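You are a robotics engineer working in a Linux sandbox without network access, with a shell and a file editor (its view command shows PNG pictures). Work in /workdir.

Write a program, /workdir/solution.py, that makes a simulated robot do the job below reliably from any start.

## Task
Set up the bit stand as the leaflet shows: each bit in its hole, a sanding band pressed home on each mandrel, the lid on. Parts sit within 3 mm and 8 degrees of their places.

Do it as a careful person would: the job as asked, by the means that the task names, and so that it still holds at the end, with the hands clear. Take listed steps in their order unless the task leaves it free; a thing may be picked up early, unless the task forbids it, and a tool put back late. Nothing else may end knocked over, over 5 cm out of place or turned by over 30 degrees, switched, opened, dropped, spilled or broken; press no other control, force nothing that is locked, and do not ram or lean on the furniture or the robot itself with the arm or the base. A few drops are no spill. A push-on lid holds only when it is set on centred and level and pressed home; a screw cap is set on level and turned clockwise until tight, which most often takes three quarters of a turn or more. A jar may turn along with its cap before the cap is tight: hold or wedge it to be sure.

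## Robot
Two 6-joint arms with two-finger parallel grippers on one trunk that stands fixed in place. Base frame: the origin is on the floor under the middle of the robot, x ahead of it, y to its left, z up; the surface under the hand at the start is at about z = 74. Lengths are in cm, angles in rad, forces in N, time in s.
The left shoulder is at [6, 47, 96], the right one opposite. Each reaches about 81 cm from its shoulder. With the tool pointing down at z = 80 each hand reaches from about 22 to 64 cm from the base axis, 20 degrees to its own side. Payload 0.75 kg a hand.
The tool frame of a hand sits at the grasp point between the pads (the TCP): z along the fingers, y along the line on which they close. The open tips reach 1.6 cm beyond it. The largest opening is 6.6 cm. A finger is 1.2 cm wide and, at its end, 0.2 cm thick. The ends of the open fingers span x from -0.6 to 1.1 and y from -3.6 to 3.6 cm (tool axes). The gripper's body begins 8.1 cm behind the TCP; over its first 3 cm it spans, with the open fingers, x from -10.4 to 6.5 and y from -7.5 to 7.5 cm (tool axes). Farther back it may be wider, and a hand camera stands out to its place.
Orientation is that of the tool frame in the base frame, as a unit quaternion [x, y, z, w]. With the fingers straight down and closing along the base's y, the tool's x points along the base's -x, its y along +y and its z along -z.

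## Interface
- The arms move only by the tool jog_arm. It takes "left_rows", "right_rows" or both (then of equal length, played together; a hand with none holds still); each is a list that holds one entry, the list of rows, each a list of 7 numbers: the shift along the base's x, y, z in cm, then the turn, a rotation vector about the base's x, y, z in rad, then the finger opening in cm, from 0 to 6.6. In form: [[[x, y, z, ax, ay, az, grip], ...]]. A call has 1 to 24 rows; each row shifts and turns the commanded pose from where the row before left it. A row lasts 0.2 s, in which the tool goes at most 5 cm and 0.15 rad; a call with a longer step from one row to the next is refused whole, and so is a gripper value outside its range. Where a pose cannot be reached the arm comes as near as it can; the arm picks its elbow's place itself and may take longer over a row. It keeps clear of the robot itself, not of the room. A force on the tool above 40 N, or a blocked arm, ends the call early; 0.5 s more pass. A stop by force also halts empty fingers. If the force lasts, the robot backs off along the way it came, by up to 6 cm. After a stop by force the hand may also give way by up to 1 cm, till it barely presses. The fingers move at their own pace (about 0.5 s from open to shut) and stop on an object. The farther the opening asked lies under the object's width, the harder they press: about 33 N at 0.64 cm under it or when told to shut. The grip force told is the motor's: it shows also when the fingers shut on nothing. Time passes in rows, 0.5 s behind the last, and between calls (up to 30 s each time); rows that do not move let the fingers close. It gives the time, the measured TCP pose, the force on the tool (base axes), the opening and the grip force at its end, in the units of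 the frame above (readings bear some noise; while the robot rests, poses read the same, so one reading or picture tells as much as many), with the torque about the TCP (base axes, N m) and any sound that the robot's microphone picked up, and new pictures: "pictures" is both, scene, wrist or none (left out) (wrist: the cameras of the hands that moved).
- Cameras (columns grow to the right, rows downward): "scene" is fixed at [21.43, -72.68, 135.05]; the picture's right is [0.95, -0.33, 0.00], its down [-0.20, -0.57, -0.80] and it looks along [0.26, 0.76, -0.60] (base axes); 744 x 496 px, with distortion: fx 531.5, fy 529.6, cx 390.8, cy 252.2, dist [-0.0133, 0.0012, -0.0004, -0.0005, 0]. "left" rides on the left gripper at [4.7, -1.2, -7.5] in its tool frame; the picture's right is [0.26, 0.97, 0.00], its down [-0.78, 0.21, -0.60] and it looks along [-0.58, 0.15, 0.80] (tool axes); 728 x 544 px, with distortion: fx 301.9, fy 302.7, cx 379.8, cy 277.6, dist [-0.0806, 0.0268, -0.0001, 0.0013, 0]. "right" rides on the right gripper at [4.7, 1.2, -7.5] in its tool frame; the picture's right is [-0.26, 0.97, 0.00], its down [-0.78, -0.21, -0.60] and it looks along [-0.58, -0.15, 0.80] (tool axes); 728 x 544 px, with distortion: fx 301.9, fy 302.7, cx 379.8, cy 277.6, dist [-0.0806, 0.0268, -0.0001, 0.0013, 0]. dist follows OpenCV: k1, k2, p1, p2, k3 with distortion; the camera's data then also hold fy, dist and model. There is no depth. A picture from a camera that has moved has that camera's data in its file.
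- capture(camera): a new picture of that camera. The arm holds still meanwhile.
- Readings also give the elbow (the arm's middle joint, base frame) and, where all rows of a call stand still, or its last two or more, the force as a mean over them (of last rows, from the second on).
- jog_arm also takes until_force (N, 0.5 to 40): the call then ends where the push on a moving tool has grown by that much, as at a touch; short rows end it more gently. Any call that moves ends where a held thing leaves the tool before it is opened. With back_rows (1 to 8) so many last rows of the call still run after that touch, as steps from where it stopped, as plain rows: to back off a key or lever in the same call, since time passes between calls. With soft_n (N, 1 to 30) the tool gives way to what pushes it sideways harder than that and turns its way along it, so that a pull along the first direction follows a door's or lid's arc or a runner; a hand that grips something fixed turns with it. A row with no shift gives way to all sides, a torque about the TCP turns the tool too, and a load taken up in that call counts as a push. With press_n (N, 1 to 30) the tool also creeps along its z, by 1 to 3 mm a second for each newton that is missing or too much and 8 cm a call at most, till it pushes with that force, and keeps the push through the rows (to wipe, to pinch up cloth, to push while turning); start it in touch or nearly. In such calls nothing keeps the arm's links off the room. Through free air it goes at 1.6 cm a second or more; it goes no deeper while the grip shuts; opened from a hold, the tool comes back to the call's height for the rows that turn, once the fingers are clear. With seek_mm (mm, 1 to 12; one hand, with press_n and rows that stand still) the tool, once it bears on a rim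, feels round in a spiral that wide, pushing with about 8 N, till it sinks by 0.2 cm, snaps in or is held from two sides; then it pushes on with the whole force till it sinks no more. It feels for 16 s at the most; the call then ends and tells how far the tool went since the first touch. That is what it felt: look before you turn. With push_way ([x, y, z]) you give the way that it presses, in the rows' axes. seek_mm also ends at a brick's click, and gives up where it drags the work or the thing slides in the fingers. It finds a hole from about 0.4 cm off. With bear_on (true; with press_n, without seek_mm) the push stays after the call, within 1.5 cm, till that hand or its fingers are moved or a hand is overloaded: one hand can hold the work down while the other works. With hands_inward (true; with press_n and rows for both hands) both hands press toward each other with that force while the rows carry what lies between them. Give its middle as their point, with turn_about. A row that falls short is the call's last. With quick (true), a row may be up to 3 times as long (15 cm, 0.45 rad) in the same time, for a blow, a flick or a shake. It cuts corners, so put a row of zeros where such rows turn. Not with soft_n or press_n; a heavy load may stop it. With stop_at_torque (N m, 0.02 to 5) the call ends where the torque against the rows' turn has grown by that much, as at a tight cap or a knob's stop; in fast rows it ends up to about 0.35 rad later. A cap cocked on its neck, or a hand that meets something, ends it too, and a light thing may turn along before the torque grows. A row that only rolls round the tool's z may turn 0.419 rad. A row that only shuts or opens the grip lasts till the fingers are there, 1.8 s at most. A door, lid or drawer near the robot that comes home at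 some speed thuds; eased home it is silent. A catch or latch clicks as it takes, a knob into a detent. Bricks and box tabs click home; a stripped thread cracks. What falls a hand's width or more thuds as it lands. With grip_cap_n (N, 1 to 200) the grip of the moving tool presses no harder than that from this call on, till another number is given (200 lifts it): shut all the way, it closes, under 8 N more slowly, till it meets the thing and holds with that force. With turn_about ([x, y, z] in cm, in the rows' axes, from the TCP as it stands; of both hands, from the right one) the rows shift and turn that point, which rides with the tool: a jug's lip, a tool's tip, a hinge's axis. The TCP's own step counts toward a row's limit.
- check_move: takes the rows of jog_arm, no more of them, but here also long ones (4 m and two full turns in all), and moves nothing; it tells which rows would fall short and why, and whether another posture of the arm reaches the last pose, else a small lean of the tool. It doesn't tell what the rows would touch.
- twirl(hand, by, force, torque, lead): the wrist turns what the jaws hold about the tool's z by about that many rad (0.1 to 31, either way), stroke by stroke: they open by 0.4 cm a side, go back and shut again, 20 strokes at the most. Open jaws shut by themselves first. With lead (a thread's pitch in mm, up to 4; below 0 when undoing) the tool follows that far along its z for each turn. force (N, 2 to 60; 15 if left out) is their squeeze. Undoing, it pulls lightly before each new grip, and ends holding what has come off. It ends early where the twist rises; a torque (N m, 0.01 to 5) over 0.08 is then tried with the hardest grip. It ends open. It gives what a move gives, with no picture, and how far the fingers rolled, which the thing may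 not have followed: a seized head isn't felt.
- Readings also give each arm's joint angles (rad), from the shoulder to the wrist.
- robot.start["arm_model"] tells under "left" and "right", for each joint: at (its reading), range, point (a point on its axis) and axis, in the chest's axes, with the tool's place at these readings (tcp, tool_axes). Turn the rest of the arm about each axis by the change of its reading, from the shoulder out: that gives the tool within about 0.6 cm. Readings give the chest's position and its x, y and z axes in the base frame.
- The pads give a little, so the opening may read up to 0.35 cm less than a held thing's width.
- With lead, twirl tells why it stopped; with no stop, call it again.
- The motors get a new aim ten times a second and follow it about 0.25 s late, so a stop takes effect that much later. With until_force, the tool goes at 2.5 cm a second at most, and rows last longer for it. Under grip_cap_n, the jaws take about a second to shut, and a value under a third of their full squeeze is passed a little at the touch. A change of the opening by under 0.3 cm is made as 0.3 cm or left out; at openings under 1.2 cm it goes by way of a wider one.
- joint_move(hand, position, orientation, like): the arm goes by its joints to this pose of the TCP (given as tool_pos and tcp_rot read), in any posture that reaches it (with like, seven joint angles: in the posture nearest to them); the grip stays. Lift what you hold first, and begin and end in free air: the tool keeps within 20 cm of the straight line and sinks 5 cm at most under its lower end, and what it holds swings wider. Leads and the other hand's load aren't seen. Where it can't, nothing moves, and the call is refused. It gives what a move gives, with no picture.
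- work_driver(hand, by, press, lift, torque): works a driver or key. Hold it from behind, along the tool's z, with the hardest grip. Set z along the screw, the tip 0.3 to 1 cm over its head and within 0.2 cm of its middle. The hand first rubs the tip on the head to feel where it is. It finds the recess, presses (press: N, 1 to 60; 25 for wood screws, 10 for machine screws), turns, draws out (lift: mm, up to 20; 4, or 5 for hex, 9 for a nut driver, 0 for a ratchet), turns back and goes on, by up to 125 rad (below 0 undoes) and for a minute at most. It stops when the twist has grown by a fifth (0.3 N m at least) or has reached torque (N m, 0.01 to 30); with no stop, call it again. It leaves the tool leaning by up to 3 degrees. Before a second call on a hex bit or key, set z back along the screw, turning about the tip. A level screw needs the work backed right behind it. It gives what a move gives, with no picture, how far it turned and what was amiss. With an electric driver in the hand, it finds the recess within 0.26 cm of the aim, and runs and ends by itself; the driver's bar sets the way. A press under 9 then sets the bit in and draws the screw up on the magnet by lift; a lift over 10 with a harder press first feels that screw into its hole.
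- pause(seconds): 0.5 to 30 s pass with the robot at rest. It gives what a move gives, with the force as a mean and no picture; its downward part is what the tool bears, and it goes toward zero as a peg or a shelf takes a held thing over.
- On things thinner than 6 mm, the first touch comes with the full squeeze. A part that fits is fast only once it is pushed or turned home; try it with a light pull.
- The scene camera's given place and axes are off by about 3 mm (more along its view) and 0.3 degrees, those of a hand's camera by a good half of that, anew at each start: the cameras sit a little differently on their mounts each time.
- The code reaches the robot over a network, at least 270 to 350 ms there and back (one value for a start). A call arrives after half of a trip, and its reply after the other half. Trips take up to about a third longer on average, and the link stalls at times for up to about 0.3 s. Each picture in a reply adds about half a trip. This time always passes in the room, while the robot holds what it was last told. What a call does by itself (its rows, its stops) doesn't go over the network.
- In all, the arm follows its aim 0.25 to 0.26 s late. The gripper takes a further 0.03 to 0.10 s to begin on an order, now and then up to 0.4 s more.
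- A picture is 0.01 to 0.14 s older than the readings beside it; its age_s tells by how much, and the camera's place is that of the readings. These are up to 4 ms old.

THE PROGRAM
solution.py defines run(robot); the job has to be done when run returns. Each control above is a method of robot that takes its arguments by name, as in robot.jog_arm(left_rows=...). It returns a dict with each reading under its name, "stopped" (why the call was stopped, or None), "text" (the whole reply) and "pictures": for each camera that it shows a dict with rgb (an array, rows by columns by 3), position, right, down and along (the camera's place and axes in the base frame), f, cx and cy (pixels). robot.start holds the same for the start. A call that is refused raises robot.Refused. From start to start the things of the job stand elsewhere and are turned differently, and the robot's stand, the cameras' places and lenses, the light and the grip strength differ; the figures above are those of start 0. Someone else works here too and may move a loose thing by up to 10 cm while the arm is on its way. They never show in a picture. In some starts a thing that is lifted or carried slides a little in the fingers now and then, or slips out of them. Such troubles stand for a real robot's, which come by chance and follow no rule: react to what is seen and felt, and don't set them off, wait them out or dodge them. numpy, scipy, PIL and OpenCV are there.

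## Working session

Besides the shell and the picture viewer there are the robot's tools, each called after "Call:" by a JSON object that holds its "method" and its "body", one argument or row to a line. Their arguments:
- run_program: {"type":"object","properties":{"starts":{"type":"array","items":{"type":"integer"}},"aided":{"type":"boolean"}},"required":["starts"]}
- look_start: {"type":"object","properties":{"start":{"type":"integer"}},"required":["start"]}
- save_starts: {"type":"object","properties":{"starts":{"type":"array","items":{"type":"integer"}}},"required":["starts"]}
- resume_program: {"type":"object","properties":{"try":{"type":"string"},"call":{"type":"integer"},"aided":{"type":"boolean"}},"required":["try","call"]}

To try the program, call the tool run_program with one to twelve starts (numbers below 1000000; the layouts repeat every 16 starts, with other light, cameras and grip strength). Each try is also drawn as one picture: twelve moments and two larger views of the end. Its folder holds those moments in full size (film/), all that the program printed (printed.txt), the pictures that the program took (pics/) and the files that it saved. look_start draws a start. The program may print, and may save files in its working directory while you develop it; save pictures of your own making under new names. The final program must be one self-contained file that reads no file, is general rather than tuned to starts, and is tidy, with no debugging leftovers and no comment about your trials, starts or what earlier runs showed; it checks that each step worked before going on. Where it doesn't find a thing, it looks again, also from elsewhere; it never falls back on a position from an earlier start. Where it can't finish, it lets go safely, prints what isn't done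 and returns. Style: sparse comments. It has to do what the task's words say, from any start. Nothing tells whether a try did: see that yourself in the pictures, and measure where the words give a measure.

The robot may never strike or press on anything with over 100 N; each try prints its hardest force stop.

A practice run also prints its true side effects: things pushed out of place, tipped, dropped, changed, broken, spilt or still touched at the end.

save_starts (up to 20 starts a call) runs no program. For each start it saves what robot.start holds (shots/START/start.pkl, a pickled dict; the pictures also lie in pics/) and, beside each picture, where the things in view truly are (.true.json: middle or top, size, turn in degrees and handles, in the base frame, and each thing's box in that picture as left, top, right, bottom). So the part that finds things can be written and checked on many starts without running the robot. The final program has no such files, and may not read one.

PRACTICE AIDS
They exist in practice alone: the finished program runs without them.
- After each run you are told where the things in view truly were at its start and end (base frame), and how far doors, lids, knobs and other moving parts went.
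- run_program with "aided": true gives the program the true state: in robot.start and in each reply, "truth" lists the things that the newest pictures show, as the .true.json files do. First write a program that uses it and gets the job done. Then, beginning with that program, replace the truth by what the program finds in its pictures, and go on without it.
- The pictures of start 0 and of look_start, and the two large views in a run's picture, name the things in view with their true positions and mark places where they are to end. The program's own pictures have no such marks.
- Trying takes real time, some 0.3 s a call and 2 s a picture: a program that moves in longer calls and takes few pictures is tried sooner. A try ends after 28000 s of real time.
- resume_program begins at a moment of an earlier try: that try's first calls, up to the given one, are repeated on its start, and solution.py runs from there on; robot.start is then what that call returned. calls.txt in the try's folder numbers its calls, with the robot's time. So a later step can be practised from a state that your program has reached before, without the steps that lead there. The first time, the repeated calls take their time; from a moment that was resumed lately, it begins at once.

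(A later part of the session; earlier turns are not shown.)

```bash
cd /workdir && cat src/a_geometry.py src/b_shapes.py src/c_view.py
```

```text
"""Sets up the bit stand: mandrels, sanding bands, the other bits, then the lid."""
import itertools

import cv2
import numpy as np
from scipy.spatial.transform import Rotation

TABLE = 74.0
UP = np.array([0.0, 0.0, 1.0])


# ---------------------------------------------------------------- geometry

def norm(v):
    return np.linalg.norm(v, axis=-1)


def unit(v):
    return v / np.maximum(norm(v), 1e-12)[..., None]


def turn(v):
    return cv2.Rodrigues(np.asarray(v, float))[0]


def rotvec(R):
    return Rotation.from_matrix(R).as_rotvec()


def rz(a):
    c, s = np.cos(a), np.sin(a)
    return np.array([[c, -s, 0], [s, c, 0], [0, 0, 1.0]])


def ry(a):
    c, s = np.cos(a), np.sin(a)
    return np.array([[c, 0, s], [0, 1.0, 0], [-s, 0, c]])


def wrap(a, period=2 * np.pi):
    return (a + period / 2) % period - period / 2


def bearing(v):
    return np.arctan2(v[1], v[0])


def swing(a, b):
    """The smallest rotation that takes direction a to direction b."""
    axis = np.cross(unit(a), unit(b))
    if norm(axis) < 1e-9:
        return np.eye(3) if a @ b > 0 else np.diag([1.0, -1, -1])
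    return turn(unit(axis) * np.arctan2(norm(axis), unit(a) @ unit(b)))


def stance(azimuth, tilt, over=False):
    """Tool pointing down, leant toward an azimuth, with its camera under the fingers or over them."""
    R = rz(azimuth) @ ry(np.pi - tilt)
    return R @ rz(np.pi) if over else R


def ring(r, z, at=(0, 0), n=16):
    a = np.arange(n) * 2 * np.pi / n
    return np.c_[at[0] + r * np.cos(a), at[1] + r * np.sin(a), np.full(n, z)]


def slab(a, b, heights, corner=0.01, at=(0, 0)):
    t = np.linspace(0, np.pi / 2, 5)
    rim = np.vstack([np.c_[sx * (a - corner + corner * np.cos(t)), sy * (b - corner + corner * np.sin(t))]
                     for sx in (1, -1) for sy in (1, -1)]) + at
    return np.vstack([np.c_[rim, np.full(len(rim), z)] for z in heights])


def lathe(*profile):
    return np.vstack([ring(r, z) for z, r in profile])


# ---------------------------------------------------------------- shapes of things

class Shape:
    """Convex pieces as (vertices, layer, colour of inside minus outside). Higher layers hide lower ones."""

    def __init__(self, pieces):
        self.pieces = pieces
        self.V = np.vstack([p[0] for p in pieces])
        self.first = np.cumsum([0] + [len(p[0]) for p in pieces])


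ANY = np.zeros(3)
BRIGHT = unit(np.ones(3))
DARK = -BRIGHT
COPPER = unit(np.array([1, -0.4, -0.6]))
LABEL = unit(np.array([0.1, -1, -0.5]))

DECK = 2.6
FOAM = 2.4
BAND_LENGTH, BAND_RADIUS = 1.3, 0.4
FLANGE = 2.74
BACK_ROW = [(x, 1.7) for x in (-5.1, -1.7, 1.7, 5.1)]
FRONT_ROW = [(x, -1.7) for x in (-5.1, -1.7, 1.7, 5.1)]
SLOTS = [(x, y) for y in (2, -2) for x in (-5.4, -1.8, 1.8, 5.4)]

# The leaflet's plan, left to right as seen from the label.
BAND_ORDER = ['brown', 'yellow', 'pink', 'blue']
BIT_ORDER = ['flame', 'carbide', 'polisher', 'brush']

HEADS = {
    'mandrel': [lathe((2.66, 0.41), (FLANGE, 0.41)), lathe((FLANGE, 0.305), (3.78, 0.305), (4.0, 0.228))],
    'flame': [lathe((2.72, 0.13), (2.99, 0.29), (3.3, 0.325), (3.72, 0.25), (4.06, 0.15), (4.2, 0.03))],
    'carbide': [lathe((2.8, 0.35), (4.02, 0.35), (4.1, 0.28))],
    'polisher': [lathe((2.7, 0.35), (2.96, 0.47), (3.53, 0.41), (4.04, 0.25), (4.3, 0.13))],
    'brush': [lathe((2.7, 0.22), (4.22, 0.49))],
}


def bit_shape(kind, sunk=0.0):
    shank = lathe((sunk, 0.1175), (2.75, 0.1175))
    return Shape([(V, 0, ANY) for V in [shank] + HEADS[kind]])


def band_shape(bore_end=None):
    pieces = [(lathe((0, BAND_RADIUS), (BAND_LENGTH, BAND_RADIUS)), 0, ANY)]
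    if bore_end is not None:
        pieces.append((ring(0.32, bore_end), 1, ANY))
    return Shape(pieces)


def bore(at, eye):
    """The dark of a countersunk hole as it shows from the eye, drawn on the deck."""
    P = ring(0.136, DECK - 0.135, at, 12)
    P += (eye - P) * 0.135 / max(eye[2] - P[0, 2], 0.5)
    d = P[:, :2] - at
    P[:, :2] = at + d * np.minimum(1, 0.275 / norm(d))[:, None]
    return P


def base_shape(eye, taken=()):
    pieces = [(slab(8, 4.6, (0, 1.81)), 0, COPPER),
              (np.vstack([slab(7.15, 3.75, (1.81, DECK - 0.03), 0.4), slab(7.12, 3.72, [DECK], 0.4)]), 1, -COPPER),
              (slab(7.135, 3.735, [DECK - 0.015], 0.4), 2, BRIGHT),
              (slab(1.495, 0.29, [DECK + 0.02], at=(0, -3.1)), 3, LABEL)]
    return Shape(pieces + [(bore(h, eye), 3, DARK) for h in BACK_ROW + FRONT_ROW if h not in taken])


def board_shape(eye, taken=()):
    return Shape([(slab(9, 5.5, (0, 0.79), 1.0), 0, DARK), (slab(7.2, 3.395, (0.79, FOAM)), 1, DARK),
                  (slab(7.2, 3.395, [FOAM]), 2, ANY)] + [(ring(0.255, FOAM, s, 12), 3, DARK) for s in SLOTS])


def finger_pieces(opening):
    wedge = np.array([[0.85, 0, 1.58], [-0.14, 0, 1.53], [0.85, 0.18, 1.58], [-0.14, 0.18, 1.53],
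                      [-2.73, 0.72, -5.57], [-2.73, 2.9, -5.57], [2.05, 0.7, -4.57], [2.05, 2.91, -4.57]])
    boss = np.vstack([ring(1.28, y, (1.45, -5.04))[:, [0, 2, 1]] for y in (0.81, 2.65)])
    block = np.array(list(itertools.product((-2.3, 2.7), (0.8, 2.6), (-5.6, -7.0))))
    return [((V + [0, opening / 2, 0]) * [1, side, 1], 0, DARK) for side in (-1, 1) for V in (wedge, boss, block)]


# ---------------------------------------------------------------- pictures

class View:
    def __init__(self, pic, R, o, gain=1.0):
        self.rgb = cv2.GaussianBlur(pic['rgb'].astype(np.float32) * np.float32(gain), (0, 0), 0.6)
        self.f = np.array([pic['f'], pic.get('fy', pic['f'])])
        self.c = np.array([pic['cx'], pic['cy']])
        self.dist = np.array(pic.get('dist', np.zeros(5)), float)
        self.R, self.o = R, o
        self.hidden = np.zeros(self.rgb.shape[:2], np.uint8)

    def pix(self, X):
        C = (X - self.o) @ self.R
        n = C[..., :2] / np.maximum(C[..., 2:], 0.5)
        x, y = n[..., 0], n[..., 1]
        k1, k2, p1, p2, k3 = self.dist
        r = np.minimum(x * x + y * y, 3.0)
        return np.stack([x * k + 2 * p1 * x * y + p2 * (r + 2 * x * x), y * k + p1 * (r + 2 * y * y) + 2 * p2 * x * y], -1) * self.f + self.c

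    def rays(self, uv):
        n = (np.asarray(uv, float).reshape(-1, 1, 2) - self.c) / self.f
        n = cv2.undistortPointsIter(n, np.eye(3), self.dist, None, None, (3, 20, 1e-9)).reshape(-1, 2)
        return unit(np.c_[n, np.ones(len(n))]) @ self.R.T

    def on_plane(self, uv, z):
        d = self.rays(uv)
        return self.o + d * ((z - self.o[2]) / np.minimum(d[:, 2], -1e-3))[:, None]

    def sample(self, uv, image=None):
        image = self.rgb if image is None else image
        m = np.ascontiguousarray(uv.reshape(-1, 2).T, np.float32)
        pad = -m.shape[1] % 256
        m = np.pad(m, ((0, 0), (0, pad))).reshape(2, -1, 256)
        out = cv2.remap(image, m[0], m[1], cv2.INTER_LINEAR, borderMode=cv2.BORDER_REPLICATE)
        return out.reshape(-1, *image.shape[2:])[:uv.size // 2].reshape(*uv.shape[:-1], *image.shape[2:])

    def sees(self, uv):
        h, w = self.hidden.shape
        u, v = np.clip(np.rint(uv), -1, 9999).astype(int).T
        inside = (u > 2) & (u < w - 3) & (v > 2) & (v < h - 3)
        return inside & (self.hidden[v.clip(0, h - 1), u.clip(0, w - 1)] == 0)

    def cover(self, shape, V, grow=2, mask=None):
        mask = np.zeros_like(self.hidden) if mask is None else mask
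        uv = np.clip(self.pix(V), -3000, 3000)
        for a, b in zip(shape.first, shape.first[1:]):
            hull = cv2.convexHull(np.rint(uv[a:b]).astype(np.int32))
            cv2.fillConvexPoly(mask, hull, 1)
            if grow:
                cv2.polylines(mask, [hull], True, 1, 2 * grow)
        return mask

    def outline(self, shape, V, step=3.0):
        """Visible outline samples: two vertex indices, the share between them, pixel, outward normal, colour weights."""
        uv = self.pix(V)
        front = (V - self.o) @ self.R[:, 2] > 1.5
        hulls = []
        for (_, layer, w), a, b in zip(shape.pieces, shape.first, shape.first[1:]):
            if not front[a:b].all():
                continue
            n = (V[a:b] - self.o) @ self.R
            i = a + cv2.convexHull((n[:, :2] / n[:, 2:] * 300).astype(np.float32), returnPoints=False).ravel()
            j = np.roll(i, -1)
            keep = norm(uv[j] - uv[i]) > 1e-3
            if keep.sum() > 2:
                hulls.append((i[keep], j[keep], layer, w))
        out = []
        for k, (i, j, layer, w) in enumerate(hulls):
            ends = np.r_[0, np.cumsum(np.minimum(norm(uv[j] - uv[i]), 900))]
            count = max(6, int(ends[-1] / step))
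            s = (np.arange(count) + 0.5) * ends[-1] / count
            e = np.searchsorted(ends, s) - 1
            t = ((s - ends[e]) / np.diff(ends)[e])[:, None]
            X = V[i[e]] * (1 - t) + V[j[e]] * t
            p = self.pix(X)
            d = unit(self.pix(X + 0.01 * unit(V[j[e]] - V[i[e]])) - p + 1e-12)
            n = np.c_[d[:, 1], -d[:, 0]]
            ok = self.sees(p)
            for m, (i2, j2, layer2, _) in enumerate(hulls):
                if m != k and layer2 >= layer:
                    d2 = unit(uv[j2] - uv[i2])
                    n2 = np.c_[d2[:, 1], -d2[:, 0]]
                    ok &= ((p + n) @ n2.T - (uv[i2] * n2).sum(1)).max(1) > 0
            out.append((i[e][ok], j[e][ok], t[ok], p[ok], n[ok], np.tile(w, (ok.sum(), 1))))
        if not out:
            return [np.zeros(0, int)] * 2 + [np.zeros((0, k)) for k in (1, 2, 2, 3)]
        return [np.concatenate(c) for c in zip(*out)]

    def contrast(self, p, n, w):
        """Step in colour across an edge, and that step as a share of the brightness there."""
        a, b = self.sample(p - 0.8 * n), self.sample(p + 0.8 * n)
        d = a - b
        g = np.where(np.abs(w).sum(-1) > 0, (d * w).sum(-1), norm(d))
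        return g, g / ((a + b).mean(-1) / 2 + 40)

    def edges(self, p, n, w, reach):
        s = np.arange(-reach - 0.5, reach + 0.6, 0.5)
        g, rel = self.contrast(p[:, None] + s[:, None] * n[:, None], n[:, None], w[:, None])
        peak = (g[:, 1:-1] >= g[:, :-2]) & (g[:, 1:-1] > g[:, 2:])
        merit = peak * np.sqrt(np.clip(rel[:, 1:-1], 0, 0.5)) * np.exp(-0.5 * (s[1:-1] / reach) ** 2)
        k = merit.argmax(1) + 1
        r = np.arange(len(p))
        a, b, c = g[r, k - 1], g[r, k], g[r, k + 1]
        shift = s[k] + 0.25 * np.clip((a - c) / np.minimum(a - 2 * b + c, -1e-6), -1, 1)
        return shift, (merit.max(1) > 0) * np.clip((rel[r, k] - 0.03) / 0.1, 0, 1)

    def match(self, shape, V, reach, step=1.5):
        """Best shift of a shape's outline in the picture, with its score from 0 to 1."""
        _, _, _, p, n, w = self.outline(shape, V, 4.0)
        if len(p) < 6:
            return np.zeros(2), 0.0
        k = slice(None, None, len(p) // 150 + 1)
        s = np.arange(-int(reach / step), int(reach / step) + 1) * step
        grid = np.stack(np.meshgrid(s, s), -1).reshape(-1, 2)
        score = np.clip(self.contrast(p[k] + grid[:, None], n[k], w[k])[1] / 0.2, 0, 1).mean(1)
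        best = (score * (1 - 0.15 * (grid ** 2).sum(1) / max(reach, 1) ** 2)).argmax()
        return grid[best], score[best]


def fit(views, shape, place, sigma, x=None, reaches=(4, 3, 2, 1.5), step=3.0):
    """Fits parameters x (prior 0 +- sigma) so that the vertices place(x) lie on edges in the views."""
    sigma = np.asarray(sigma, float)
    x = np.zeros(len(sigma)) if x is None else np.array(x, float)
    for reach in reaches:
        V = place(x)
        steps = [place(x + d) for d in np.diag(sigma * 1e-3)]
        J, shift, weight = [], [], []
        for view in views:
            i, j, t, p, n, w = view.outline(shape, V, step)
            if len(i):
                J.append(np.array([((view.pix(W[i] * (1 - t) + W[j] * t) - p) * n).sum(1) * 1e3 for W in steps]).T)
                s, c = view.edges(p, n, w, reach)
                shift.append(s)
                weight.append(c)
        if not J:
            return x, 0.0, np.diag(sigma ** 2), 0
        J, shift, weight = np.vstack(J), np.concatenate(shift), np.concatenate(weight)
        d = np.zeros(len(x))
        for scale in (reach, reach / 2, reach / 3, reach / 4, reach / 4):
            w = weight / (1 + ((shift - J @ d) / scale) ** 2) ** 2
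            H = (J.T * w) @ J + np.eye(len(x))
            d = np.linalg.solve(H, J.T @ (w * shift) - x / sigma)
        x = x + d * sigma
    hit = weight * (np.abs(shift - J @ d) < 0.8)
    return x, hit.mean(), np.linalg.inv(H) * np.outer(sigma, sigma), hit.sum()
```

```bash
cd /workdir && cat src/d_arm.py src/e_world.py exp1.py dev.py dbg.py data.py solution.py
```

```text
# ---------------------------------------------------------------- arms

class Trouble(Exception):
    pass


UPPER_ARM, FOREARM, HAND = np.array([5.955, 0, 30.0]), 30.0, 19.972
LOW = np.array([-3.0, -1.7, 0.1, -2.9, 0.12, -2.97])
HIGH = np.array([3.0, 1.19, 3.0, 2.9, 2.12, 2.97])
SAG = np.array([0, 0.0, 0.0, 0, 0.017, 0])
TIP = np.array([0.35, 0, 1.55])
WIDE = 6.6


class Arm:
    def __init__(self, robot, side):
        self.robot, self.side = robot, side
        self.sign = -1 if side == 'left' else 1
        self.shoulder = np.array([6, -47 * self.sign, 0]) + np.round(robot.start['chest position'], 1)
        self.offsets = np.zeros(6)
        self.bias = np.zeros(3)
        self.reply = robot.start
        self.aim_p, self.aim_R = self.read('tool_pos'), stance(0, 0)
        self.grip = WIDE
        self.held = None
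        self.gain = np.ones(3)
        picture = robot.start['pictures'][side]
        R = Rotation.from_quat(self.read('tcp_rot')).as_matrix()
        self.cam_R = R.T @ np.array([picture[k] for k in ('right', 'down', 'along')]).T
        self.cam_R = Rotation.from_matrix(self.cam_R).as_matrix()
        self.cam_p = (picture['position'] - self.read('tool_pos')) @ R

    def read(self, name):
        return np.array(self.reply[f'{self.side}_{name}'], float)

    def joints(self):
        return np.delete(self.read('joint angles'), 2)

    def forward(self, q):
        """Tool position and axes, and a point and an axis for each joint."""
        R1 = rz(self.sign * q[0])
        elbow = self.shoulder + R1 @ ry(q[1]) @ UPPER_ARM
        R3 = R1 @ ry(q[1] + q[2])
        wrist = elbow + FOREARM * R3[:, 2]
        R4 = R3 @ rz(self.sign * q[3])
        R = R4 @ ry(q[4]) @ rz(self.sign * q[5])
        points = np.array([self.shoulder, self.shoulder, elbow, wrist, wrist, wrist])
        axes = np.array([self.sign * UP, R1[:, 1], R1[:, 1], self.sign * R3[:, 2], R4[:, 1], self.sign * R[:, 2]])
        return wrist + HAND * R[:, 2], R, points, axes

    def inverse(self, p, R):
        d = p - HAND * R[:, 2] - self.shoulder
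        upper, crook = norm(UPPER_ARM), np.arctan2(UPPER_ARM[0], UPPER_ARM[2])
        bend = np.arccos(np.clip((d @ d - upper ** 2 - FOREARM ** 2) / (2 * upper * FOREARM), -1, 1))
        lean = np.arctan2(norm(d[:2]), d[2]) - np.arctan2(FOREARM * np.sin(bend), upper + FOREARM * np.cos(bend)) - crook
        M = (rz(bearing(d)) @ ry(lean + bend + crook)).T @ R
        return np.array([self.sign * bearing(d), lean, bend + crook, self.sign * np.arctan2(M[1, 2], M[0, 2]),
                         np.arccos(np.clip(M[2, 2], -1, 1)), self.sign * np.arctan2(M[2, 1], -M[2, 0])])

    def ease(self, p, R):
        """How comfortably a pose is reached: 1 is easy, below 0 is out of reach."""
        q = self.inverse(p, R) - self.offsets
        return min(1.0, (q[2] - 0.52) / 0.3, (q[4] - LOW[4]) / 0.25, (np.minimum(q - LOW, HIGH - q) / 0.06).min())

    def jacobian(self, at):
        _, _, points, axes = self.forward(self.joints() + self.offsets)
        return np.vstack([np.cross(axes, at - points).T, axes.T])

    def pose(self):
        q = self.joints()
        p, R = self.forward(q + self.offsets)[:2]
        return p + self.read('tool_pos') - self.forward(q)[0] + self.bias, R

    def point(self, local):
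        p, R = self.pose()
        return p + R @ local

    def send(self, rows, **options):
        rows = [[float(v) for v in row] for row in rows]
        for k in range(0, len(rows), 24):
            part = rows[k:k + 24]
            wanted = options if k + 24 >= len(rows) else {o: v for o, v in options.items() if o != 'pictures'}
            self.reply = self.robot.jog_arm(**{f'{self.side}_rows': [part]}, **wanted)
            if self.reply['stopped'] or 'press_n' in options:
                self.aim_p = self.read('tool_pos')
                self.aim_R = Rotation.from_quat(self.read('tcp_rot')).as_matrix()
                if self.reply['stopped']:
                    return self.reply['stopped']
                continue
            for row in part:
                self.aim_p, self.aim_R = self.aim_p + row[:3], turn(row[3:6]) @ self.aim_R
        return None

    def rows_through(self, poses):
        rows, (p0, R0) = [], (self.aim_p, self.aim_R)
        for p, R in poses:
            step = np.r_[p - p0, rotvec(R @ R0.T)]
            n = int(max(norm(step[:3]) / 4.5, norm(step[3:]) / 0.14)) + 1
            rows += [[*step / n, self.grip]] * n
            p0, R0 = p, R
        return rows

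    def go(self, p, R, **options):
        """Moves by the joints to a true pose, without sinking under the line to it."""
        q0 = self.inverse(self.aim_p, self.aim_R)
        q1 = self.inverse(p, R) - self.offsets - SAG
        end, end_R = self.forward(q1)[:2]
        n = int(max(norm(end - self.aim_p) / 2.8, np.abs(q1 - q0).max() / 0.1)) + 2
        poses = []
        for t in (1 - np.cos(np.pi * np.arange(1, n + 1) / n)) / 4 + np.arange(1, n + 1) / n / 2:
            via, via_R = self.forward(q0 + t * (q1 - q0))[:2]
            via[2] = max(via[2], self.aim_p[2] + t * (end[2] - self.aim_p[2]))
            poses.append((via, via_R))
        self.bias = np.zeros(3)
        return self.send(self.rows_through(poses), **options)

    def shift(self, *moves, step=0.5, still=0, **options):
        rows = []
        for move in moves:
            n = int(norm(move) / step - 1e-6) + 1
            rows += [[*np.asarray(move) / n, 0, 0, 0, self.grip]] * n
        return self.send(rows + [[0, 0, 0, 0, 0, 0, self.grip]] * still, **options)

    def set_grip(self, opening, **options):
        self.grip = opening
        self.shift(still=3, **options)
        return float(self.read('grip_width'))

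    def view(self, picture=None):
        if picture is None:
            self.shift(still=1, pictures='wrist')
            picture = self.reply['pictures'][self.side]
        p, R = self.pose()
        view = View(picture, R @ self.cam_R, p + R @ self.cam_p, self.gain)
        fingers = Shape(finger_pieces(float(self.read('grip_width'))))
        view.hidden = view.cover(fingers, fingers.V @ R.T + p)
        return view

    def calibrate_camera(self, picture):
        """Finds the camera's seat on its mount from the outline of the fingers."""
        view = View(picture, self.cam_R, self.cam_p)
        height, width = view.hidden.shape
        view.hidden[int(0.8 * height):] = view.hidden[:, :width // 5] = view.hidden[:, -width // 6:] = 1
        wedges = Shape(finger_pieces(float(self.read('grip_width')))[::3])
        seen = fit([view], wedges, lambda x: (wedges.V - view.o - x[:3]) @ turn(x[3:]) + view.o,
                   [0.2] * 3 + [0.003] * 3, reaches=(20, 14, 9, 5, 3, 2, 2))
        if seen[1] > 0.8:
            self.cam_p, self.cam_R = self.cam_p + seen[0][:3], turn(seen[0][3:]) @ self.cam_R
        return seen[1] > 0.8


# ---------------------------------------------------------------- things and the arms' calibration

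class Part:
    """A round part, given by the middle of its lower end and its axis."""

    def __init__(self, kind, foot, axis=UP, colour=None):
        self.kind, self.colour = kind, colour
        self.foot, self.axis = np.array(foot, float), np.array(axis, float)

    def at(self, s):
        return self.foot + s * self.axis

    def vertices(self, shape):
        return shape.V @ swing(UP, self.axis).T + self.foot

    def refine(self, views, shape, sigma, pivot, frame=np.eye(3), reaches=(4, 3, 2, 1.5)):
        """Fits shifts along and turns about the frame's axes, and gives the share of the outline that was found."""
        V, c = self.vertices(shape), self.at(pivot)
        x, score, _, _ = fit(views, shape, lambda x: (V - c) @ turn(frame @ x[3:]).T + c + frame @ x[:3],
                             np.maximum(sigma, 1e-5), reaches=reaches, step=1.5)
        self.axis = turn(frame @ x[3:]) @ self.axis
        self.foot = c + frame @ x[:3] - pivot * self.axis
        return score


class Landmark:
    """A flat thing on the table whose outline tells the cameras where they are."""

    def __init__(self, shape, index):
        self.shape, self.index = shape, index
        self.place = np.zeros(3)
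        self.parts = {}

    def frame(self):
        return np.r_[self.place[:2], TABLE], rz(self.place[2])

    def at(self, xy, z):
        t, R = self.frame()
        return t + R @ [*xy, z]


class Calibration:
    """Kalman filter over both arms' joint offsets and the places of the landmarks."""

    def __init__(self, arms, landmarks):
        self.arms, self.landmarks = arms, landmarks
        self.P = np.diag(np.square([0.025, 0.02, 0.02, 0.06, 0.03, 0.04] * 2 + [3, 3, 0.2] * len(landmarks)))

    def forget(self, mark, sigma=(3, 3, 0.2)):
        k = slice(12 + 3 * mark.index, 15 + 3 * mark.index)
        self.P[k, k] += np.diag(np.square(sigma))

    def sensitivity(self, arm, mark):
        H = np.zeros((6, len(self.P)))
        a, k = 6 * self.arms.index(arm), 12 + 3 * mark.index
        H[:, a:a + 6] = -arm.jacobian(mark.frame()[0])
        H[0, k] = H[1, k + 1] = H[5, k + 2] = 1
        return H

    def update(self, arm, mark, seen, cover):
        H = self.sensitivity(arm, mark)
        J = arm.jacobian(mark.frame()[0])
        noise = 4 * cover + J @ J.T * 0.0008 ** 2 + np.diag([0.02] * 3 + [0.0015] * 3) ** 2
        a = 6 * self.arms.index(arm)
        self.P[a:a + 6, a:a + 6] += np.eye(6) * 0.0002 ** 2
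        if seen @ np.linalg.solve(H @ self.P @ H.T + noise, seen) > 25:
            self.forget(mark, (0.5, 0.5, 0.05))
        K = self.P @ H.T @ np.linalg.inv(H @ self.P @ H.T + noise)
        change = K @ seen
        self.P = self.P - K @ H @ self.P
        for k, one in enumerate(self.arms):
            one.offsets = one.offsets + change[6 * k:6 * k + 6]
        for one in self.landmarks:
            one.place = one.place + change[12 + 3 * one.index:15 + 3 * one.index]


def locate(view, mark, t, R, search, sigma):
    """Fits a landmark in one view, from a guess t, R that may be off by some pixels."""
    def model():
        shape = mark.shape((view.o - t) @ R, mark.parts)
        return shape, shape.V @ R.T
    if search:
        shape, V = model()
        middle = view.pix(t + 2 * UP)
        S = swing(*view.rays([middle, middle + view.match(shape, V + t, search, 2)[0]]))
        t, R = S @ (t - view.o) + view.o, S @ R
    for reaches in ((10, 8, 6, 4), (3, 2, 2)):
        shape, V = model()
        x, score, cover, count = fit([view], shape, lambda x: V @ turn(x[3:]).T + t + x[:3], sigma, reaches=reaches)
        t, R = t + x[:3], turn(x[3:]) @ R
    return t, R, score, cover, count


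from core import *
import dbg
np.set_printoptions(precision=2,suppress=True,linewidth=200)
class X:
    def __init__(s,robot):
        s.robot=robot; s.L,s.R=Arm(robot,'left'),Arm(robot,'right'); s.T={}; s.n=0
        for a in (s.L,s.R): a.calibrate_camera(robot.start['pictures'][a.side])
        s.base,s.board=Landmark(base_shape,0),Landmark(board_shape,1); s.cal=Calibration([s.L,s.R],[s.base,s.board])
        s.upd(robot.start)
        for m,n in ((s.base,'bit stand base'),(s.board,'bit board')): m.place=np.r_[s.T[n]['centre'][:2],np.radians(s.T[n]['yaw'])]
    def upd(s,r):
        for t in r.get('truth') or []: s.T[t['name']]=t
        s.truth=r.get('truth') or []
    def save(s,im,name): s.n+=1; cv2.imwrite(f'd{s.n:03d}_{name}.png',im)
    def look(s,a,mark,search=0):
        v=a.view(); s.upd(a.reply); t0,R0=mark.frame()
        t,R,sc,C,n=locate(v,mark,t0,R0,search,[1,1,1,.05,.05,.05] if search else [.3,.3,.3,.02,.02,.02])
        seen=np.r_[t-t0,rotvec(R@R0.T)]
        print(' look',a.side,mark.index,'score %.2f n %d'%(sc,n),seen[:3]*10,np.degrees(seen[3:]))
        if sc<0.3: return v
        s.cal.update(a,mark,seen,C); t1,R1=mark.frame()
        v.R,v.o=R1@R.T@v.R,R1@R.T@(v.o-t)+t1
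        a.bias=np.zeros(3); Rt=v.R@a.cam_R.T; a.bias=v.o+Rt@(TIP-a.cam_p)-a.point(TIP)
        return v
    def az(s,a,c): return bearing(c-a.shoulder)
    def calib(s):
        s.R.go(np.array([28,-30,100.]),stance(0,0))
        for a in (s.L,s.R):
            for daz,tilt,over,back,z in [(0,10,0,10,96),(-30,30,0,8,88),(30,30,0,8,88),(-25*a.sign,35,1,4,88)]:
                c=s.base.frame()[0]; az=s.az(a,c)+np.radians(daz); p=c-back*rz(az)[:,0]; p[2]=z
                a.go(p,stance(az,np.radians(tilt),over)); s.look(a,s.base,40)
            if a is s.L:
                c=s.board.frame()[0]; az=s.az(a,c); a.go(np.r_[(c-6*rz(az)[:,0])[:2],90],stance(az,.2)); s.look(a,s.board,20)
            a.go(np.array([28,-30*a.sign,100.]),stance(0,0))
            print(a.side,a.offsets*1000,s.base.place,s.board.place)
    def land(s,a,local,goal,tol=.05,lift=1.5,tries=5):
        for k in range(tries):
            e=goal-a.point(local)
            print('   land',e*10)
            if k and norm(e[:2])<tol and abs(e[2])<.12: break
            a.shift(np.r_[e[:2]*(1 if k<2 else .8),lift+max(e[2],0)],-UP*(lift-min(e[2],0)))
    def observe(s,c):
        a=s.R; az=s.az(a,c); R=stance(az,.55); d=R@unit(np.array([-.36,-.12,1]))
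        for dist in (18,20,22,24,26,28):
            p=c-d*dist-R@a.cam_p
            if a.ease(p,R)>.3: break
        a.go(p,R)
def run(robot):
    x=X(robot); x.calib(); L=x.L
    GR={'mandrel':3.0,'flame':3.05,'carbide':3.1,'polisher':2.85,'brush':3.6}
    for kind,slot,hole,cap in [('mandrel',(1.8,-2),BACK_ROW[0],200),('mandrel',(-1.8,-2),BACK_ROW[1],12),('polisher',(5.4,-2),FRONT_ROW[2],200),('brush',(-1.8,2),FRONT_ROW[3],200),('flame',(1.8,2),FRONT_ROW[0],200),('carbide',(-5.4,-2),FRONT_ROW[1],200)]:
        print('=====',kind)
        part=Part(kind,x.board.at(slot,1.0)); R=stance(x.az(L,part.foot),.6); G=np.array([.45,0,1.55])
        L.grip=2.0; L.go(part.at(9)-R@G,R); L.go(part.at(5.5)-R@G,R); v=x.look(L,x.board,8)
        part=Part(kind,x.board.at(slot,1.0)); sc=part.refine([v],bit_shape(kind,1.4),[.01,.01,.01,.03,.03,0],1.0); print('bit',round(sc,2),part.axis)
        x.land(L,G,part.at(4.6),.06); v=x.look(L,x.board)
        L.shift(UP*(part.at(GR[kind])-L.point(G))[2]); print('at grasp',(part.at(GR[kind])-L.point(G))*10)
        w=L.set_grip(0,grip_cap_n=cap); w=L.set_grip(0); print('width',w,L.read('grasp_force'),L.read('contact_force'))
        p,R=L.pose(); f,ax=(part.foot-p)@R,part.axis@R; print('in hand',f,ax); f[1]=ax[1]=0
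        v=x.look(L,x.board)
        print(L.shift(UP*5)); print([ (t['centre'],t['tilt']) for t in (L.reply.get('truth') or []) if t['centre'][2]>78 and t['size'][0]<2])
        c=x.base.at(hole,DECK); x.observe(c+UP)
        R=stance(x.az(L,c),.6); R=swing(R@ax,UP)@R
        L.go(c+UP*6-R@f,R); L.go(c+UP*1.5-R@f,R)
        def inspect(name):
            vs=[x.look(a,x.base) for a in (L,x.R)]
            p,R=L.pose(); part=Part(kind,p+R@f,R@ax); sh=bit_shape(kind)
            sc=part.refine(vs,sh,[.15,.05,.15,.05,.1,.05],3.2,R,reaches=(8,6,4,3,2,1.5))
            f2,ax2=(part.foot-p)@R,part.axis@R; print(name,'score %.2f'%sc,'in hand',f2,ax2,'axis',part.axis,'tip off',(part.foot-x.base.at(hole,DECK))*10,L.read('grip_width'),L.read('contact_force'))
            x.save(np.hstack([dbg.draw(v,[(sh,part.vertices(sh))],70,3,rot=True) for v in vs]),kind+name)
            return f2,ax2
        f,ax=inspect('hover'); c=x.base.at(hole,DECK)
        x.land(L,f,c+UP*.3,.05); f,ax=inspect('low')
        print(L.shift(-UP*1.2,step=.3)); inspect('in')
        L.set_grip(1.6); L.shift(UP*4); x.base.parts[hole]=part; v=x.look(x.R,x.base); x.save(dbg.draw(v,[(bit_shape(kind),Part(kind,c-UP*1.4).vertices(bit_shape(kind)))],70,3,rot=True),'done')
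        print([(t['name'],t['centre'],t['tilt']) for t in x.truth if norm(np.array(t['centre'][:2])-c[:2])<2.5 and t['size'][0]<2],c)
        L.shift(UP*4,step=2)
import numpy as np, pickle
from kin import *
class Log:
    def __init__(s,robot): s.r=robot; s.log=[('start',{},robot.start,None)]; s.start=robot.start; s.Refused=robot.Refused; s.tag=None
    def __getattr__(s,n):
        def f(**kw):
            r=getattr(s.r,n)(**kw); s.log.append((n,kw,r,s.tag)); return r
        return f
    def save(s): pickle.dump(s.log,open('log.pkl','wb'))
class Arm:
    def __init__(s,robot,h):
        s.robot=robot; s.h=h; s.k=Kin(h,robot.start['chest position']); s.r=robot.start
        s.p=np.array(s.r[h+'_tool_pos']); s.R=Rot.from_quat(s.r[h+'_tcp_rot']).as_matrix(); s.grip=6.6
        s.qc=s.k.ik(s.p,s.R)
    def q(s): return np.delete(s.r[s.h+'_joint angles'],2)
    def path(s,qs,tag=None,**kw):
        rows=[]
        for q in qs:
            p,R=s.k.fk(q); rows.append([*map(float,p-s.p),*map(float,Rot.from_matrix(R@s.R.T).as_rotvec()),s.grip]); s.p,s.R=p,R
        s.qc=np.array(qs[-1]); s.robot.tag=(s.h,s.qc.copy(),tag)
        while rows:
            k=dict(kw) if len(rows)<=24 else {}
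            s.r=s.robot.jog_arm(**{s.h+'_rows':[rows[:24]]},**k); rows=rows[24:]
            if s.r['stopped']: print('STOP',s.r['stopped'])
        return s.r
    def goq(s,q,n=None,**kw):
        p,R=s.k.fk(q)
        n=n or int(max(np.linalg.norm(p-s.p)/2.5,np.linalg.norm(Rot.from_matrix(R@s.R.T).as_rotvec())/0.1,np.abs(q-s.qc).max()/0.1))+1
        return s.path([s.qc+(q-s.qc)*(i+1)/n for i in range(n)],**kw)
    def go(s,p,R,**kw): return s.goq(s.k.ik(np.array(p,float),R),**kw)
import cv2, numpy as np
def draw(view,items,box=None,s=3,gamma=0.7,edges=False,rot=False):
    """items: list of (shape,V)"""
    h,w=view.hidden.shape
    P=[view.outline(sh,V,3.0) for sh,V in items]
    if box is None: box=(0,0,w,h)
    elif np.isscalar(box):
        c=np.mean([view.pix(V).mean(0) for sh,V in items],0); box=[int(v) for v in (c[0]-box,c[1]-box,c[0]+box,c[1]+box)]
    x0,y0,x1,y1=box
    M=np.array([[s,0,-x0*s+(s-1)/2],[0,s,-y0*s+(s-1)/2]],float)
    im=cv2.warpAffine((255*np.clip(view.rgb/255,0,1)**gamma).astype(np.uint8)[:,:,::-1],M,(int((x1-x0)*s),int((y1-y0)*s)),flags=cv2.INTER_CUBIC)
    for i,j,t,p,n,wv in P:
        if not len(p): continue
        sh,c=view.edges(p,n,wv,2)
        for q,a,b,nn in zip(p,sh,c,n):
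            cv2.circle(im,tuple(np.rint((M@[*q,1])*8).astype(int).tolist()),7,(0,255,0) if b>0.3 and abs(a)<0.8 else (0,0,255),-1,cv2.LINE_AA,3)
    return im[::-1,::-1].copy() if rot else im
from vis import *
from kin import Kin
import pickle
np.set_printoptions(precision=3,suppress=True,linewidth=200)
def finger(w):
    wedge=np.array([[.85,0,1.58],[-.14,0,1.53],[.85,.18,1.58],[-.14,.18,1.53],[-2.73,.72,-5.57],[-2.73,2.9,-5.57],[2.05,.7,-4.57],[2.05,2.91,-4.57]])
    boss=np.vstack([ring(1.28,y,(1.45,-5.04),16)[:,[0,2,1]] for y in (.81,2.65)])
    block=np.array([[x,y,z] for x in(-2.3,2.7) for y in (0.8,2.6) for z in(-5.6,-7.0)])
    return [(V+[0,w/2,0])*[1,s,1] for s in(-1,1) for V in (wedge,boss,block)]
FING=Shape([(V,0,DARK) for V in finger(0)])
def mount0(h):
    s=-1 if h=='left' else 1
    return Rot.from_euler('ZYX',[90+14.9*s,0,-36.67],degrees=True).as_matrix(),np.array([4.72,1.25*s,-7.5])
def calib(pic,h,w):
    R,o=mount0(h); v=View(pic,R,o); v.hidden[440:]=1; v.hidden[:,:150]=1; v.hidden[:,-120:]=1
    V=np.vstack(finger(w))
    sh=Shape([(P,0,DARK) for P in finger(w)[::3]])
    x,sc,C,n=fit([v],sh,lambda x:(sh.V-o-x[:3])@turn(x[3:])+o,[.2]*3+[.003]*3,reaches=(20,14,9,5,3,2,2))
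    return turn(x[3:])@R,o+x[:3],sc,x
def load(run):
    log=pickle.load(open(f'runs/{run}/log.pkl','rb')); st=log[0][2]
    M={h:calib(st['pictures'][h],h,st[h+'_grip_width']) for h in ('left','right')}
    out=[]; T={t['name']:t for t in st.get('truth') or []}
    for n,kw,r,tag in log[1:]:
        for h,p in (r.get('pictures') or {}).items():
            if h=='scene': continue
            k=Kin(h,st['chest position']); q=np.delete(r[h+'_joint angles'],2); P,R=k.fk(q)
            v=View(p,R@M[h][0],P+R@M[h][1]); v.hidden=v.cover(FING,np.vstack(finger(r[h+'_grip_width']))@R.T+P)
            v.h,v.q,v.k,v.r,v.tag,v.M,v.P,v.Rt=h,q,k,r,tag,M[h],P,R
            v.truth=r.get('truth') or []
            T=dict(T); T.update({t['name']:t for t in v.truth}); v.T=T
            out.append(v)
    return out
if __name__=='__main__':
    X=[]
    for s in range(16):
        st=pickle.load(open(f'shots/{s}/start.pkl','rb'))
        for h in ('left','right'):
            R,o,sc,x=calib(st['pictures'][h],h,st[h+'_grip_width']); X.append(x); print(s,h,round(sc,2),x)
    X=np.array(X); print(X[::2].mean(0),X[1::2].mean(0),X.std(0))
import sys; sys.path.append('/workdir')
from dev import Log
import exp1
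def run(robot):
    robot=Log(robot); out=sys.stdout; sys.stdout=open('out.txt','w')
    try: exp1.run(robot)
    finally: robot.save(); sys.stdout.close(); sys.stdout=out
```

View /workdir/start0/pics/000_scene.png

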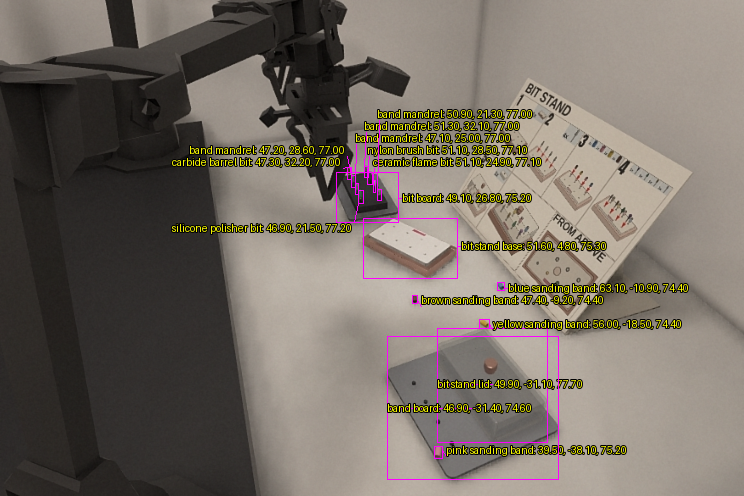

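```bash
cd /workdir && ls runs runs/015_start14 | head -80; cat runs/015_start14/out.txt | head -120; cat start0/pics/000_scene.json | head -30; ls shots/0 shots/0/pics; cat shots/0/pics/000_scene.true.json | head -60
```

```text
runs:
002_start3
003_start3
004_start3
005_start13
006_start13
007_start0
008_start13
009_start13
010_start13
011_start1
011_start14
011_start4
012_start13
014_start14
015_start14

runs/015_start14:
calls.txt
d001_mandrelhover.png
d002_mandrellow.png
d003_mandrelin.png
d004_done.png
d005_mandrelhover.png
d006_mandrellow.png
d007_mandrelin.png
d008_done.png
d009_polisherhover.png
d010_polisherlow.png
d011_polisherin.png
d012_done.png
d013_brushhover.png
d014_brushlow.png
d015_brushin.png
d016_done.png
d017_flamehover.png
d018_flamelow.png
d019_flamein.png
d020_done.png
d021_carbidehover.png
d022_carbidelow.png
d023_carbidein.png
d024_done.png
film
film.png
log.pkl
out.txt
pics
printed.txt
solution.py
 look left 0 score 0.53 n 273 [-12.45 -12.48   5.97] [-3.92  2.23  0.29]
 look left 0 score 0.48 n 338 [ 0.7   0.13 -0.53] [ 0.13 -0.38  0.13]
 look left 0 score 0.49 n 314 [-0.21 -1.43  1.02] [-0.09  0.28 -0.01]
 look left 0 score 0.59 n 442 [ 1.71 -0.36  1.01] [ 0.12 -0.21  0.04]
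 look left 1 score 0.63 n 403 [ 0.64  8.41 -4.41] [ 0.53 -0.39  0.79]
left [-15.83   8.67  -4.7  -67.51  13.46   6.07] [50.11  2.19  0.15] [49.67 27.08 -1.55]
 look right 0 score 0.47 n 260 [-14.45  -5.14   7.06] [ 3.08  0.81 -3.75]
 look right 0 score 0.46 n 314 [-6.07  4.32  0.06] [ 1.3  -0.17  0.52]
 look right 0 score 0.42 n 302 [ 2.31 -1.04  0.17] [ 0.2  -0.04  0.25]
 look right 0 score 0.53 n 393 [0.29 1.75 0.8 ] [ 0.64 -0.25  0.19]
right [  3.39   3.02   2.63 -27.47  29.27 -35.06] [48.34  0.26  0.11] [49.01 25.2  -1.58]
===== mandrel
 look left 1 score 0.58 n 543 [-0.68  2.34 -3.28] [-0.06 -0.51 -0.05]
bit 0.2 [-0.01 -0.    1.  ]
   land [ -2.52   4.52 -17.6 ]
   land [ 0.67  1.27 -0.7 ]
   land [1.68 0.09 0.73]
   land [ 0.97 -2.12  0.86]
   land [-0.01 -0.09 -0.76]
 look left 1 score 0.55 n 512 [0.53 0.44 0.7 ] [-1.02 -0.49 -0.78]
at grasp [ 0.62 -1.    1.44]
width 0.65 33.1 [-2.3  2.7  4. ]
in hand [ 1.98 -0.06  3.96] [-0.56 -0.01 -0.83]
 look left 1 score 0.62 n 559 [0.3  1.62 0.08] [-0.33 -0.48  0.14]
None
[([46.7, 24.4, 80.8], 3)]
 look left 0 score 0.38 n 240 [-0.   -1.22  1.22] [-0.56  0.16 -0.1 ]
 look right 0 score 0.38 n 211 [-0.59 -0.35 -0.45] [0.06 0.42 0.17]
hover score 0.56 in hand [2.25 0.11 3.77] [-0.64 -0.04 -0.77] axis [ 0.03 -0.1   0.99] tip off [ 0.21  3.31 18.62] 0.65 [1.8 1.1 2.6]
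   land [ -0.21  -3.31 -15.62]
   land [-2.99 -2.8   0.22]
   land [-3.13 -4.5   1.13]
   land [-2.77 -4.71  2.26]
   land [-3.91 -4.32  0.49]
 look left 0 score 0.36 n 215 [ 0.05 -1.75  0.23] [-1.05 -0.15  0.02]
 look right 0 score 0.38 n 213 [-0.51  0.15 -0.58] [0.08 0.35 0.01]
low score 0.59 in hand [2.17 0.16 3.85] [-0.62 -0.05 -0.78] axis [ 0.02 -0.11  0.99] tip off [5.08 4.69 2.08] 0.65 [0.7 7.5 2. ]
None
 look left 0 score 0.36 n 219 [ 0.19 -1.12  0.2 ] [-0.92 -0.13 -0.09]
 look right 0 score 0.37 n 206 [-0.61 -0.07 -0.29] [-0.09  0.42  0.07]
in score 0.56 in hand [2.25 0.14 3.76] [-0.65 -0.04 -0.76] axis [ 0.04 -0.11  0.99] tip off [ 6.38  0.62 -0.46] 0.65 [-0.5  9.1  9.1]
 look right 0 score 0.36 n 193 [-0.53  0.1  -1.25] [-0.11  0.16  0.17]
[('band mandrel', [42.5, 2.8, 77.1], 100)] [42.81  1.83 76.6 ]
===== mandrel
 look left 1 score 0.73 n 625 [-5.42  3.42 -1.36] [-0.12  0.64 -0.41]
bit 0.56 [-0.01 -0.05  1.  ]
   land [ -6.13   2.49 -15.2 ]
   land [-1.25  0.87 -1.02]
   land [-0.46 -0.9   0.47]
   land [ 0.32 -0.31 -2.22]
   land [ 1.44 -0.34  1.57]
 look left 1 score 0.73 n 600 [ 0.75  1.57 -0.76] [0.42 0.49 0.28]
at grasp [3.23 1.81 0.33]
width 0.49 14.2 [-1.1  1.7  3.7]
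in hand [2.08 0.25 4.02] [-0.58 -0.06 -0.82]
 look left 1 score 0.72 n 613 [-0.83 -1.19  0.22] [0.17 0.39 1.12]
None
[([46.3, 27.7, 80.8], 1)]
 look left 0 score 0.40 n 294 [ 0.25 -0.44  1.13] [-0.45 -0.05 -0.07]
 look right 0 score 0.37 n 253 [-0.62 -0.54  0.45] [0.08 0.53 0.12]
hover score 0.70 in hand [ 2.02 -0.01  3.98] [-0.55 -0.   -0.83] axis [-0.02  0.02  1.  ] tip off [ 2.28 -0.71 18.51] 0.51 [ 0.9 -1.1  2.5]
   land [ -2.28   0.71 -15.51]
   land [-4.09  3.62 -8.5 ]
   land [ 0.45 -2.82  2.65]
   land [-0.39 -3.16  2.56]
   land [ 0.14 -3.97  2.86]
 look left 0 score 0.38 n 265 [ 0.08 -1.78 -0.46] [-1.14 -0.92  0.37]
 look right 0 score 0.36 n 247 [-0.47  0.38 -0.6 ] [-0.03  0.41  0.12]
low score 0.59 in hand [ 1.89 -0.02  4.02] [-0.52 -0.   -0.85] axis [-0.04  0.04  1.  ] tip off [3.02 3.22 1.88] 0.51 [-1.7  6.   4.4]
None
 look left 0 score 0.39 n 289 [ 1.21 -0.98  0.73] [-1.14 -0.67  0.28]
 look right 0 score 0.36 n 242 [-0.71 -0.05 -0.38] [0.18 0.38 0.11]
in score 0.68 in hand [2.12 0.02 3.85] [-0.6  -0.01 -0.8 ] axis [ 0.   -0.02  1.  ] tip off [5.05 1.33 1.25] 0.51 [-2.5  5.  10.7]
 look right 0 score 0.35 n 233 [-0.79  0.55 -0.26] [0.02 0.32 0.1 ]
[] [46.32  2.25 76.6 ]
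===== polisher
 look left 1 score 0.82 n 710 [-1.86  0.27 -2.17] [ 0.38 -0.36  0.76]
bit 0.56 [-0.01  0.02  1.  ]
   land [ -2.98   0.2  -16.76]
   land [-1.16  3.18 -0.69]
   land [ 0.62 -0.21 -0.99]
   land [ 1.14 -0.05  0.92]
   land [ 1.56 -0.73  1.33]
 look left 1 score 0.73 n 636 [-0.31 -1.32  0.87] [ 0.06 -0.02 -0.09]
at grasp [-0.84 -0.81 -5.17]
width 0.7 33.2 [-0.9  0.2  4.5]
in hand [ 2.35 -0.03  4.3 ] [-0.55  0.01 -0.83]
 look left 1 score 0.65 n 565 [ 0.99 -0.92  2.24] [0.3  0.11 0.28]
None
[([46.4, 21.2, 80.9], 3)]
 look left 0 score 0.65 n 363 [-0.33  1.35  1.7 ] [-0.17  0.82 -0.65]
 look right 0 score 0.30 n 227 [ 0.62 -0.66  0.97] [0.52 0.16 0.19]
hover score 0.77 in hand [ 1.99 -0.02  4.19] [-0.51  0.01 -0.86] axis [-0.03  0.07  1.  ] tip off [ 4.01 -6.92 34.56] 0.69 [-2.8  1.1  9.8]
   land [ -4.01   6.92 -31.56]
   land [ -0.43  11.89 -19.68]
   land [-3.59 -3.56  5.3 ]
   land [-1.94 -5.12  5.21]
   land [-0.87 -5.92  4.74]
 look left 0 score 0.29 n 221 [-1.25  0.42  0.92] [-0.54  1.72 -1.93]
 look right 0 score 0.31 n 227 [-0.58  0.71  0.3 ] [0.31 0.32 0.22]
low score 0.78 in hand [ 2.62 -0.15  3.56] [-0.74  0.04 -0.67] axis [ 0.18 -0.14  0.97] tip off [-5.69 11.91 -0.15] 0.69 [-2.4  5.2  9.9]
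None
 look left 0 score 0.87 n 83 [-0.73 -1.04 -0.61] [ 0.14  0.27 -0.26]
 look right 0 score 0.32 n 230 [-0.51  0.36  0.02] [0.33 0.27 0.14]
in score 0.33 in hand [ 2.83 -0.17  3.33] [-0.82  0.04 -0.56] axis [ 0.27 -0.2   0.94] tip off [-5.25  9.71 -0.37] 0.68 [-0.3  2.9 15.9]
 look right 0 score 0.29 n 213 [-0.75  0.36  0.24] [0.23 0.35 0.09]
[] [50.05 -0.68 76.6 ]
===== brush
 look left 1 score 0.52 n 283 [ 1.88  1.31 -1.53] [1.41 7.57 0.84]
bit 0.17 [ 0. -0.  1.]
   land [  8.92   0.85 -23.21]
   land [ 0.9  -0.28  0.91]
   land [ 1.68 -1.27  0.63]
   land [ 0.96 -0.97 -0.76]
   land [ 0.86 -0.06  2.75]
 look left 1 score 0.21 n 152 [-3.02  0.87  0.68] [ 1.32  0.82 -0.69]
at grasp [0.26 1.36 1.73]
width 0.49 33.3 [-2.5  2.5  2.5]
in hand [2.62 0.24 4.21] [-0.61 -0.02 -0.79]
 look left 1 score 0.31 n 259 [ 3.45 -2.07 -2.64] [ 0.1   0.27 -0.04]
{"position": [21.43, -72.68, 135.05], "right": [0.9454, -0.3259, 0.0], "down": [-0.1953, -0.5665, -0.8006], "along": [0.2609, 0.7569, -0.5992], "f": 531.5, "cx": 390.8, "cy": 252.2, "fy": 529.6, "dist": [-0.0133, 0.0012, -0.0004, -0.0005, 0], "model": "radial", "age_s": 0.083}shots/0:
pics
start.pkl

shots/0/pics:
000_left.json
000_left.png
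000_left.true.json
000_right.json
000_right.png
000_right.true.json
000_scene.json
000_scene.png
000_scene.true.json
{"time_s": 0.0, "things": [{"name": "bit stand base", "centre": [51.6, 4.8, 75.3], "size": [16.0, 9.2, 2.6], "yaw": 120.0, "tilt": 0, "foot_top_z": [74.0, 76.6], "box": [363, 218, 457, 278]}, {"name": "ceramic flame bit", "centre": [51.1, 24.9, 77.1], "size": [0.6, 0.6, 4.2], "yaw": -92.0, "tilt": 0, "foot_top_z": [75.0, 79.2], "box": [373, 180, 375, 192]}, {"name": "carbide barrel bit", "centre": [47.3, 32.2, 77.0], "size": [0.7, 0.7, 4.1], "yaw": -92.0, "tilt": 0, "foot_top_z": [75.0, 79.1], "box": [347, 167, 351, 179]}, {"name": "silicone polisher bit", "centre": [46.9, 21.5, 77.2], "size": [0.9, 0.9, 4.3], "yaw": -92.0, "tilt": 2, "foot_top_z": [75.0, 79.3], "box": [358, 190, 363, 203]}, {"name": "nylon brush bit", "centre": [51.1, 28.5, 77.1], "size": [1.0, 1.0, 4.2], "yaw": -92.0, "tilt": 2, "foot_top_z": [75.0, 79.3], "box": [367, 172, 372, 184]}, {"name": "band mandrel", "centre": [47.2, 28.6, 77.0], "size": [0.8, 0.8, 4.0], "yaw": -92.0, "tilt": 0, "foot_top_z": [75.0, 79.0], "box": [351, 175, 355, 187]}, {"name": "band mandrel", "centre": [47.1, 25.0, 77.0], "size": [0.8, 0.8, 4.0], "yaw": -92.0, "tilt": 0, "foot_top_z": [75.0, 79.0], "box": [355, 183, 358, 194]}, {"name": "band mandrel", "centre": [51.3, 32.1, 77.0], "size": [0.8, 0.8, 4.0], "yaw": -92.0, "tilt": 0, "foot_top_z": [75.0, 79.0], "box": [364, 166, 368, 177]}, {"name": "band mandrel", "centre": [50.9, 21.3, 77.0], "size": [0.8, 0.8, 4.0], "yaw": -92.0, "tilt": 0, "foot_top_z": [75.0, 79.0], "box": [377, 189, 381, 200]}, {"name": "bit stand lid", "centre": [49.9, -31.1, 77.7], "size": [15.1, 8.3, 5.8], "yaw": -84.0, "tilt": 0, "foot_top_z": [74.8, 80.6], "box": [437, 328, 547, 442]},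 {"name": "brown sanding band", "centre": [47.4, -9.2, 74.4], "size": [0.8, 0.8, 1.3], "yaw": -19.0, "tilt": 90, "foot_top_z": [74.0, 74.8], "box": [412, 295, 417, 303]}, {"name": "yellow sanding band", "centre": [56.0, -18.5, 74.4], "size": [0.8, 0.8, 1.3], "yaw": 22.0, "tilt": 90, "foot_top_z": [74.0, 74.8], "box": [479, 319, 489, 328]}, {"name": "pink sanding band", "centre": [39.5, -38.1, 75.2], "size": [0.8, 0.8, 1.3], "yaw": 148.0, "tilt": 90, "foot_top_z": [74.8, 75.6], "box": [434, 446, 442, 458]}, {"name": "blue sanding band", "centre": [63.1, -10.9, 74.4], "size": [0.8, 0.8, 1.3], "yaw": -5.0, "tilt": 90, "foot_top_z": [74.0, 74.8], "box": [497, 282, 504, 290]}, {"name": "bit board", "centre": [49.1, 26.8, 75.2], "size": [18.0, 11.0, 2.4], "yaw": -92.0, "tilt": 0, "foot_top_z": [74.0, 76.4], "box": [336, 172, 398, 222]}, {"name": "band board", "centre": [46.9, -31.4, 74.6], "size": [19.0, 17.0, 1.2], "yaw": -84.0, "tilt": 0, "foot_top_z": [74.0, 75.2], "box": [387, 336, 558, 479]}]}
```

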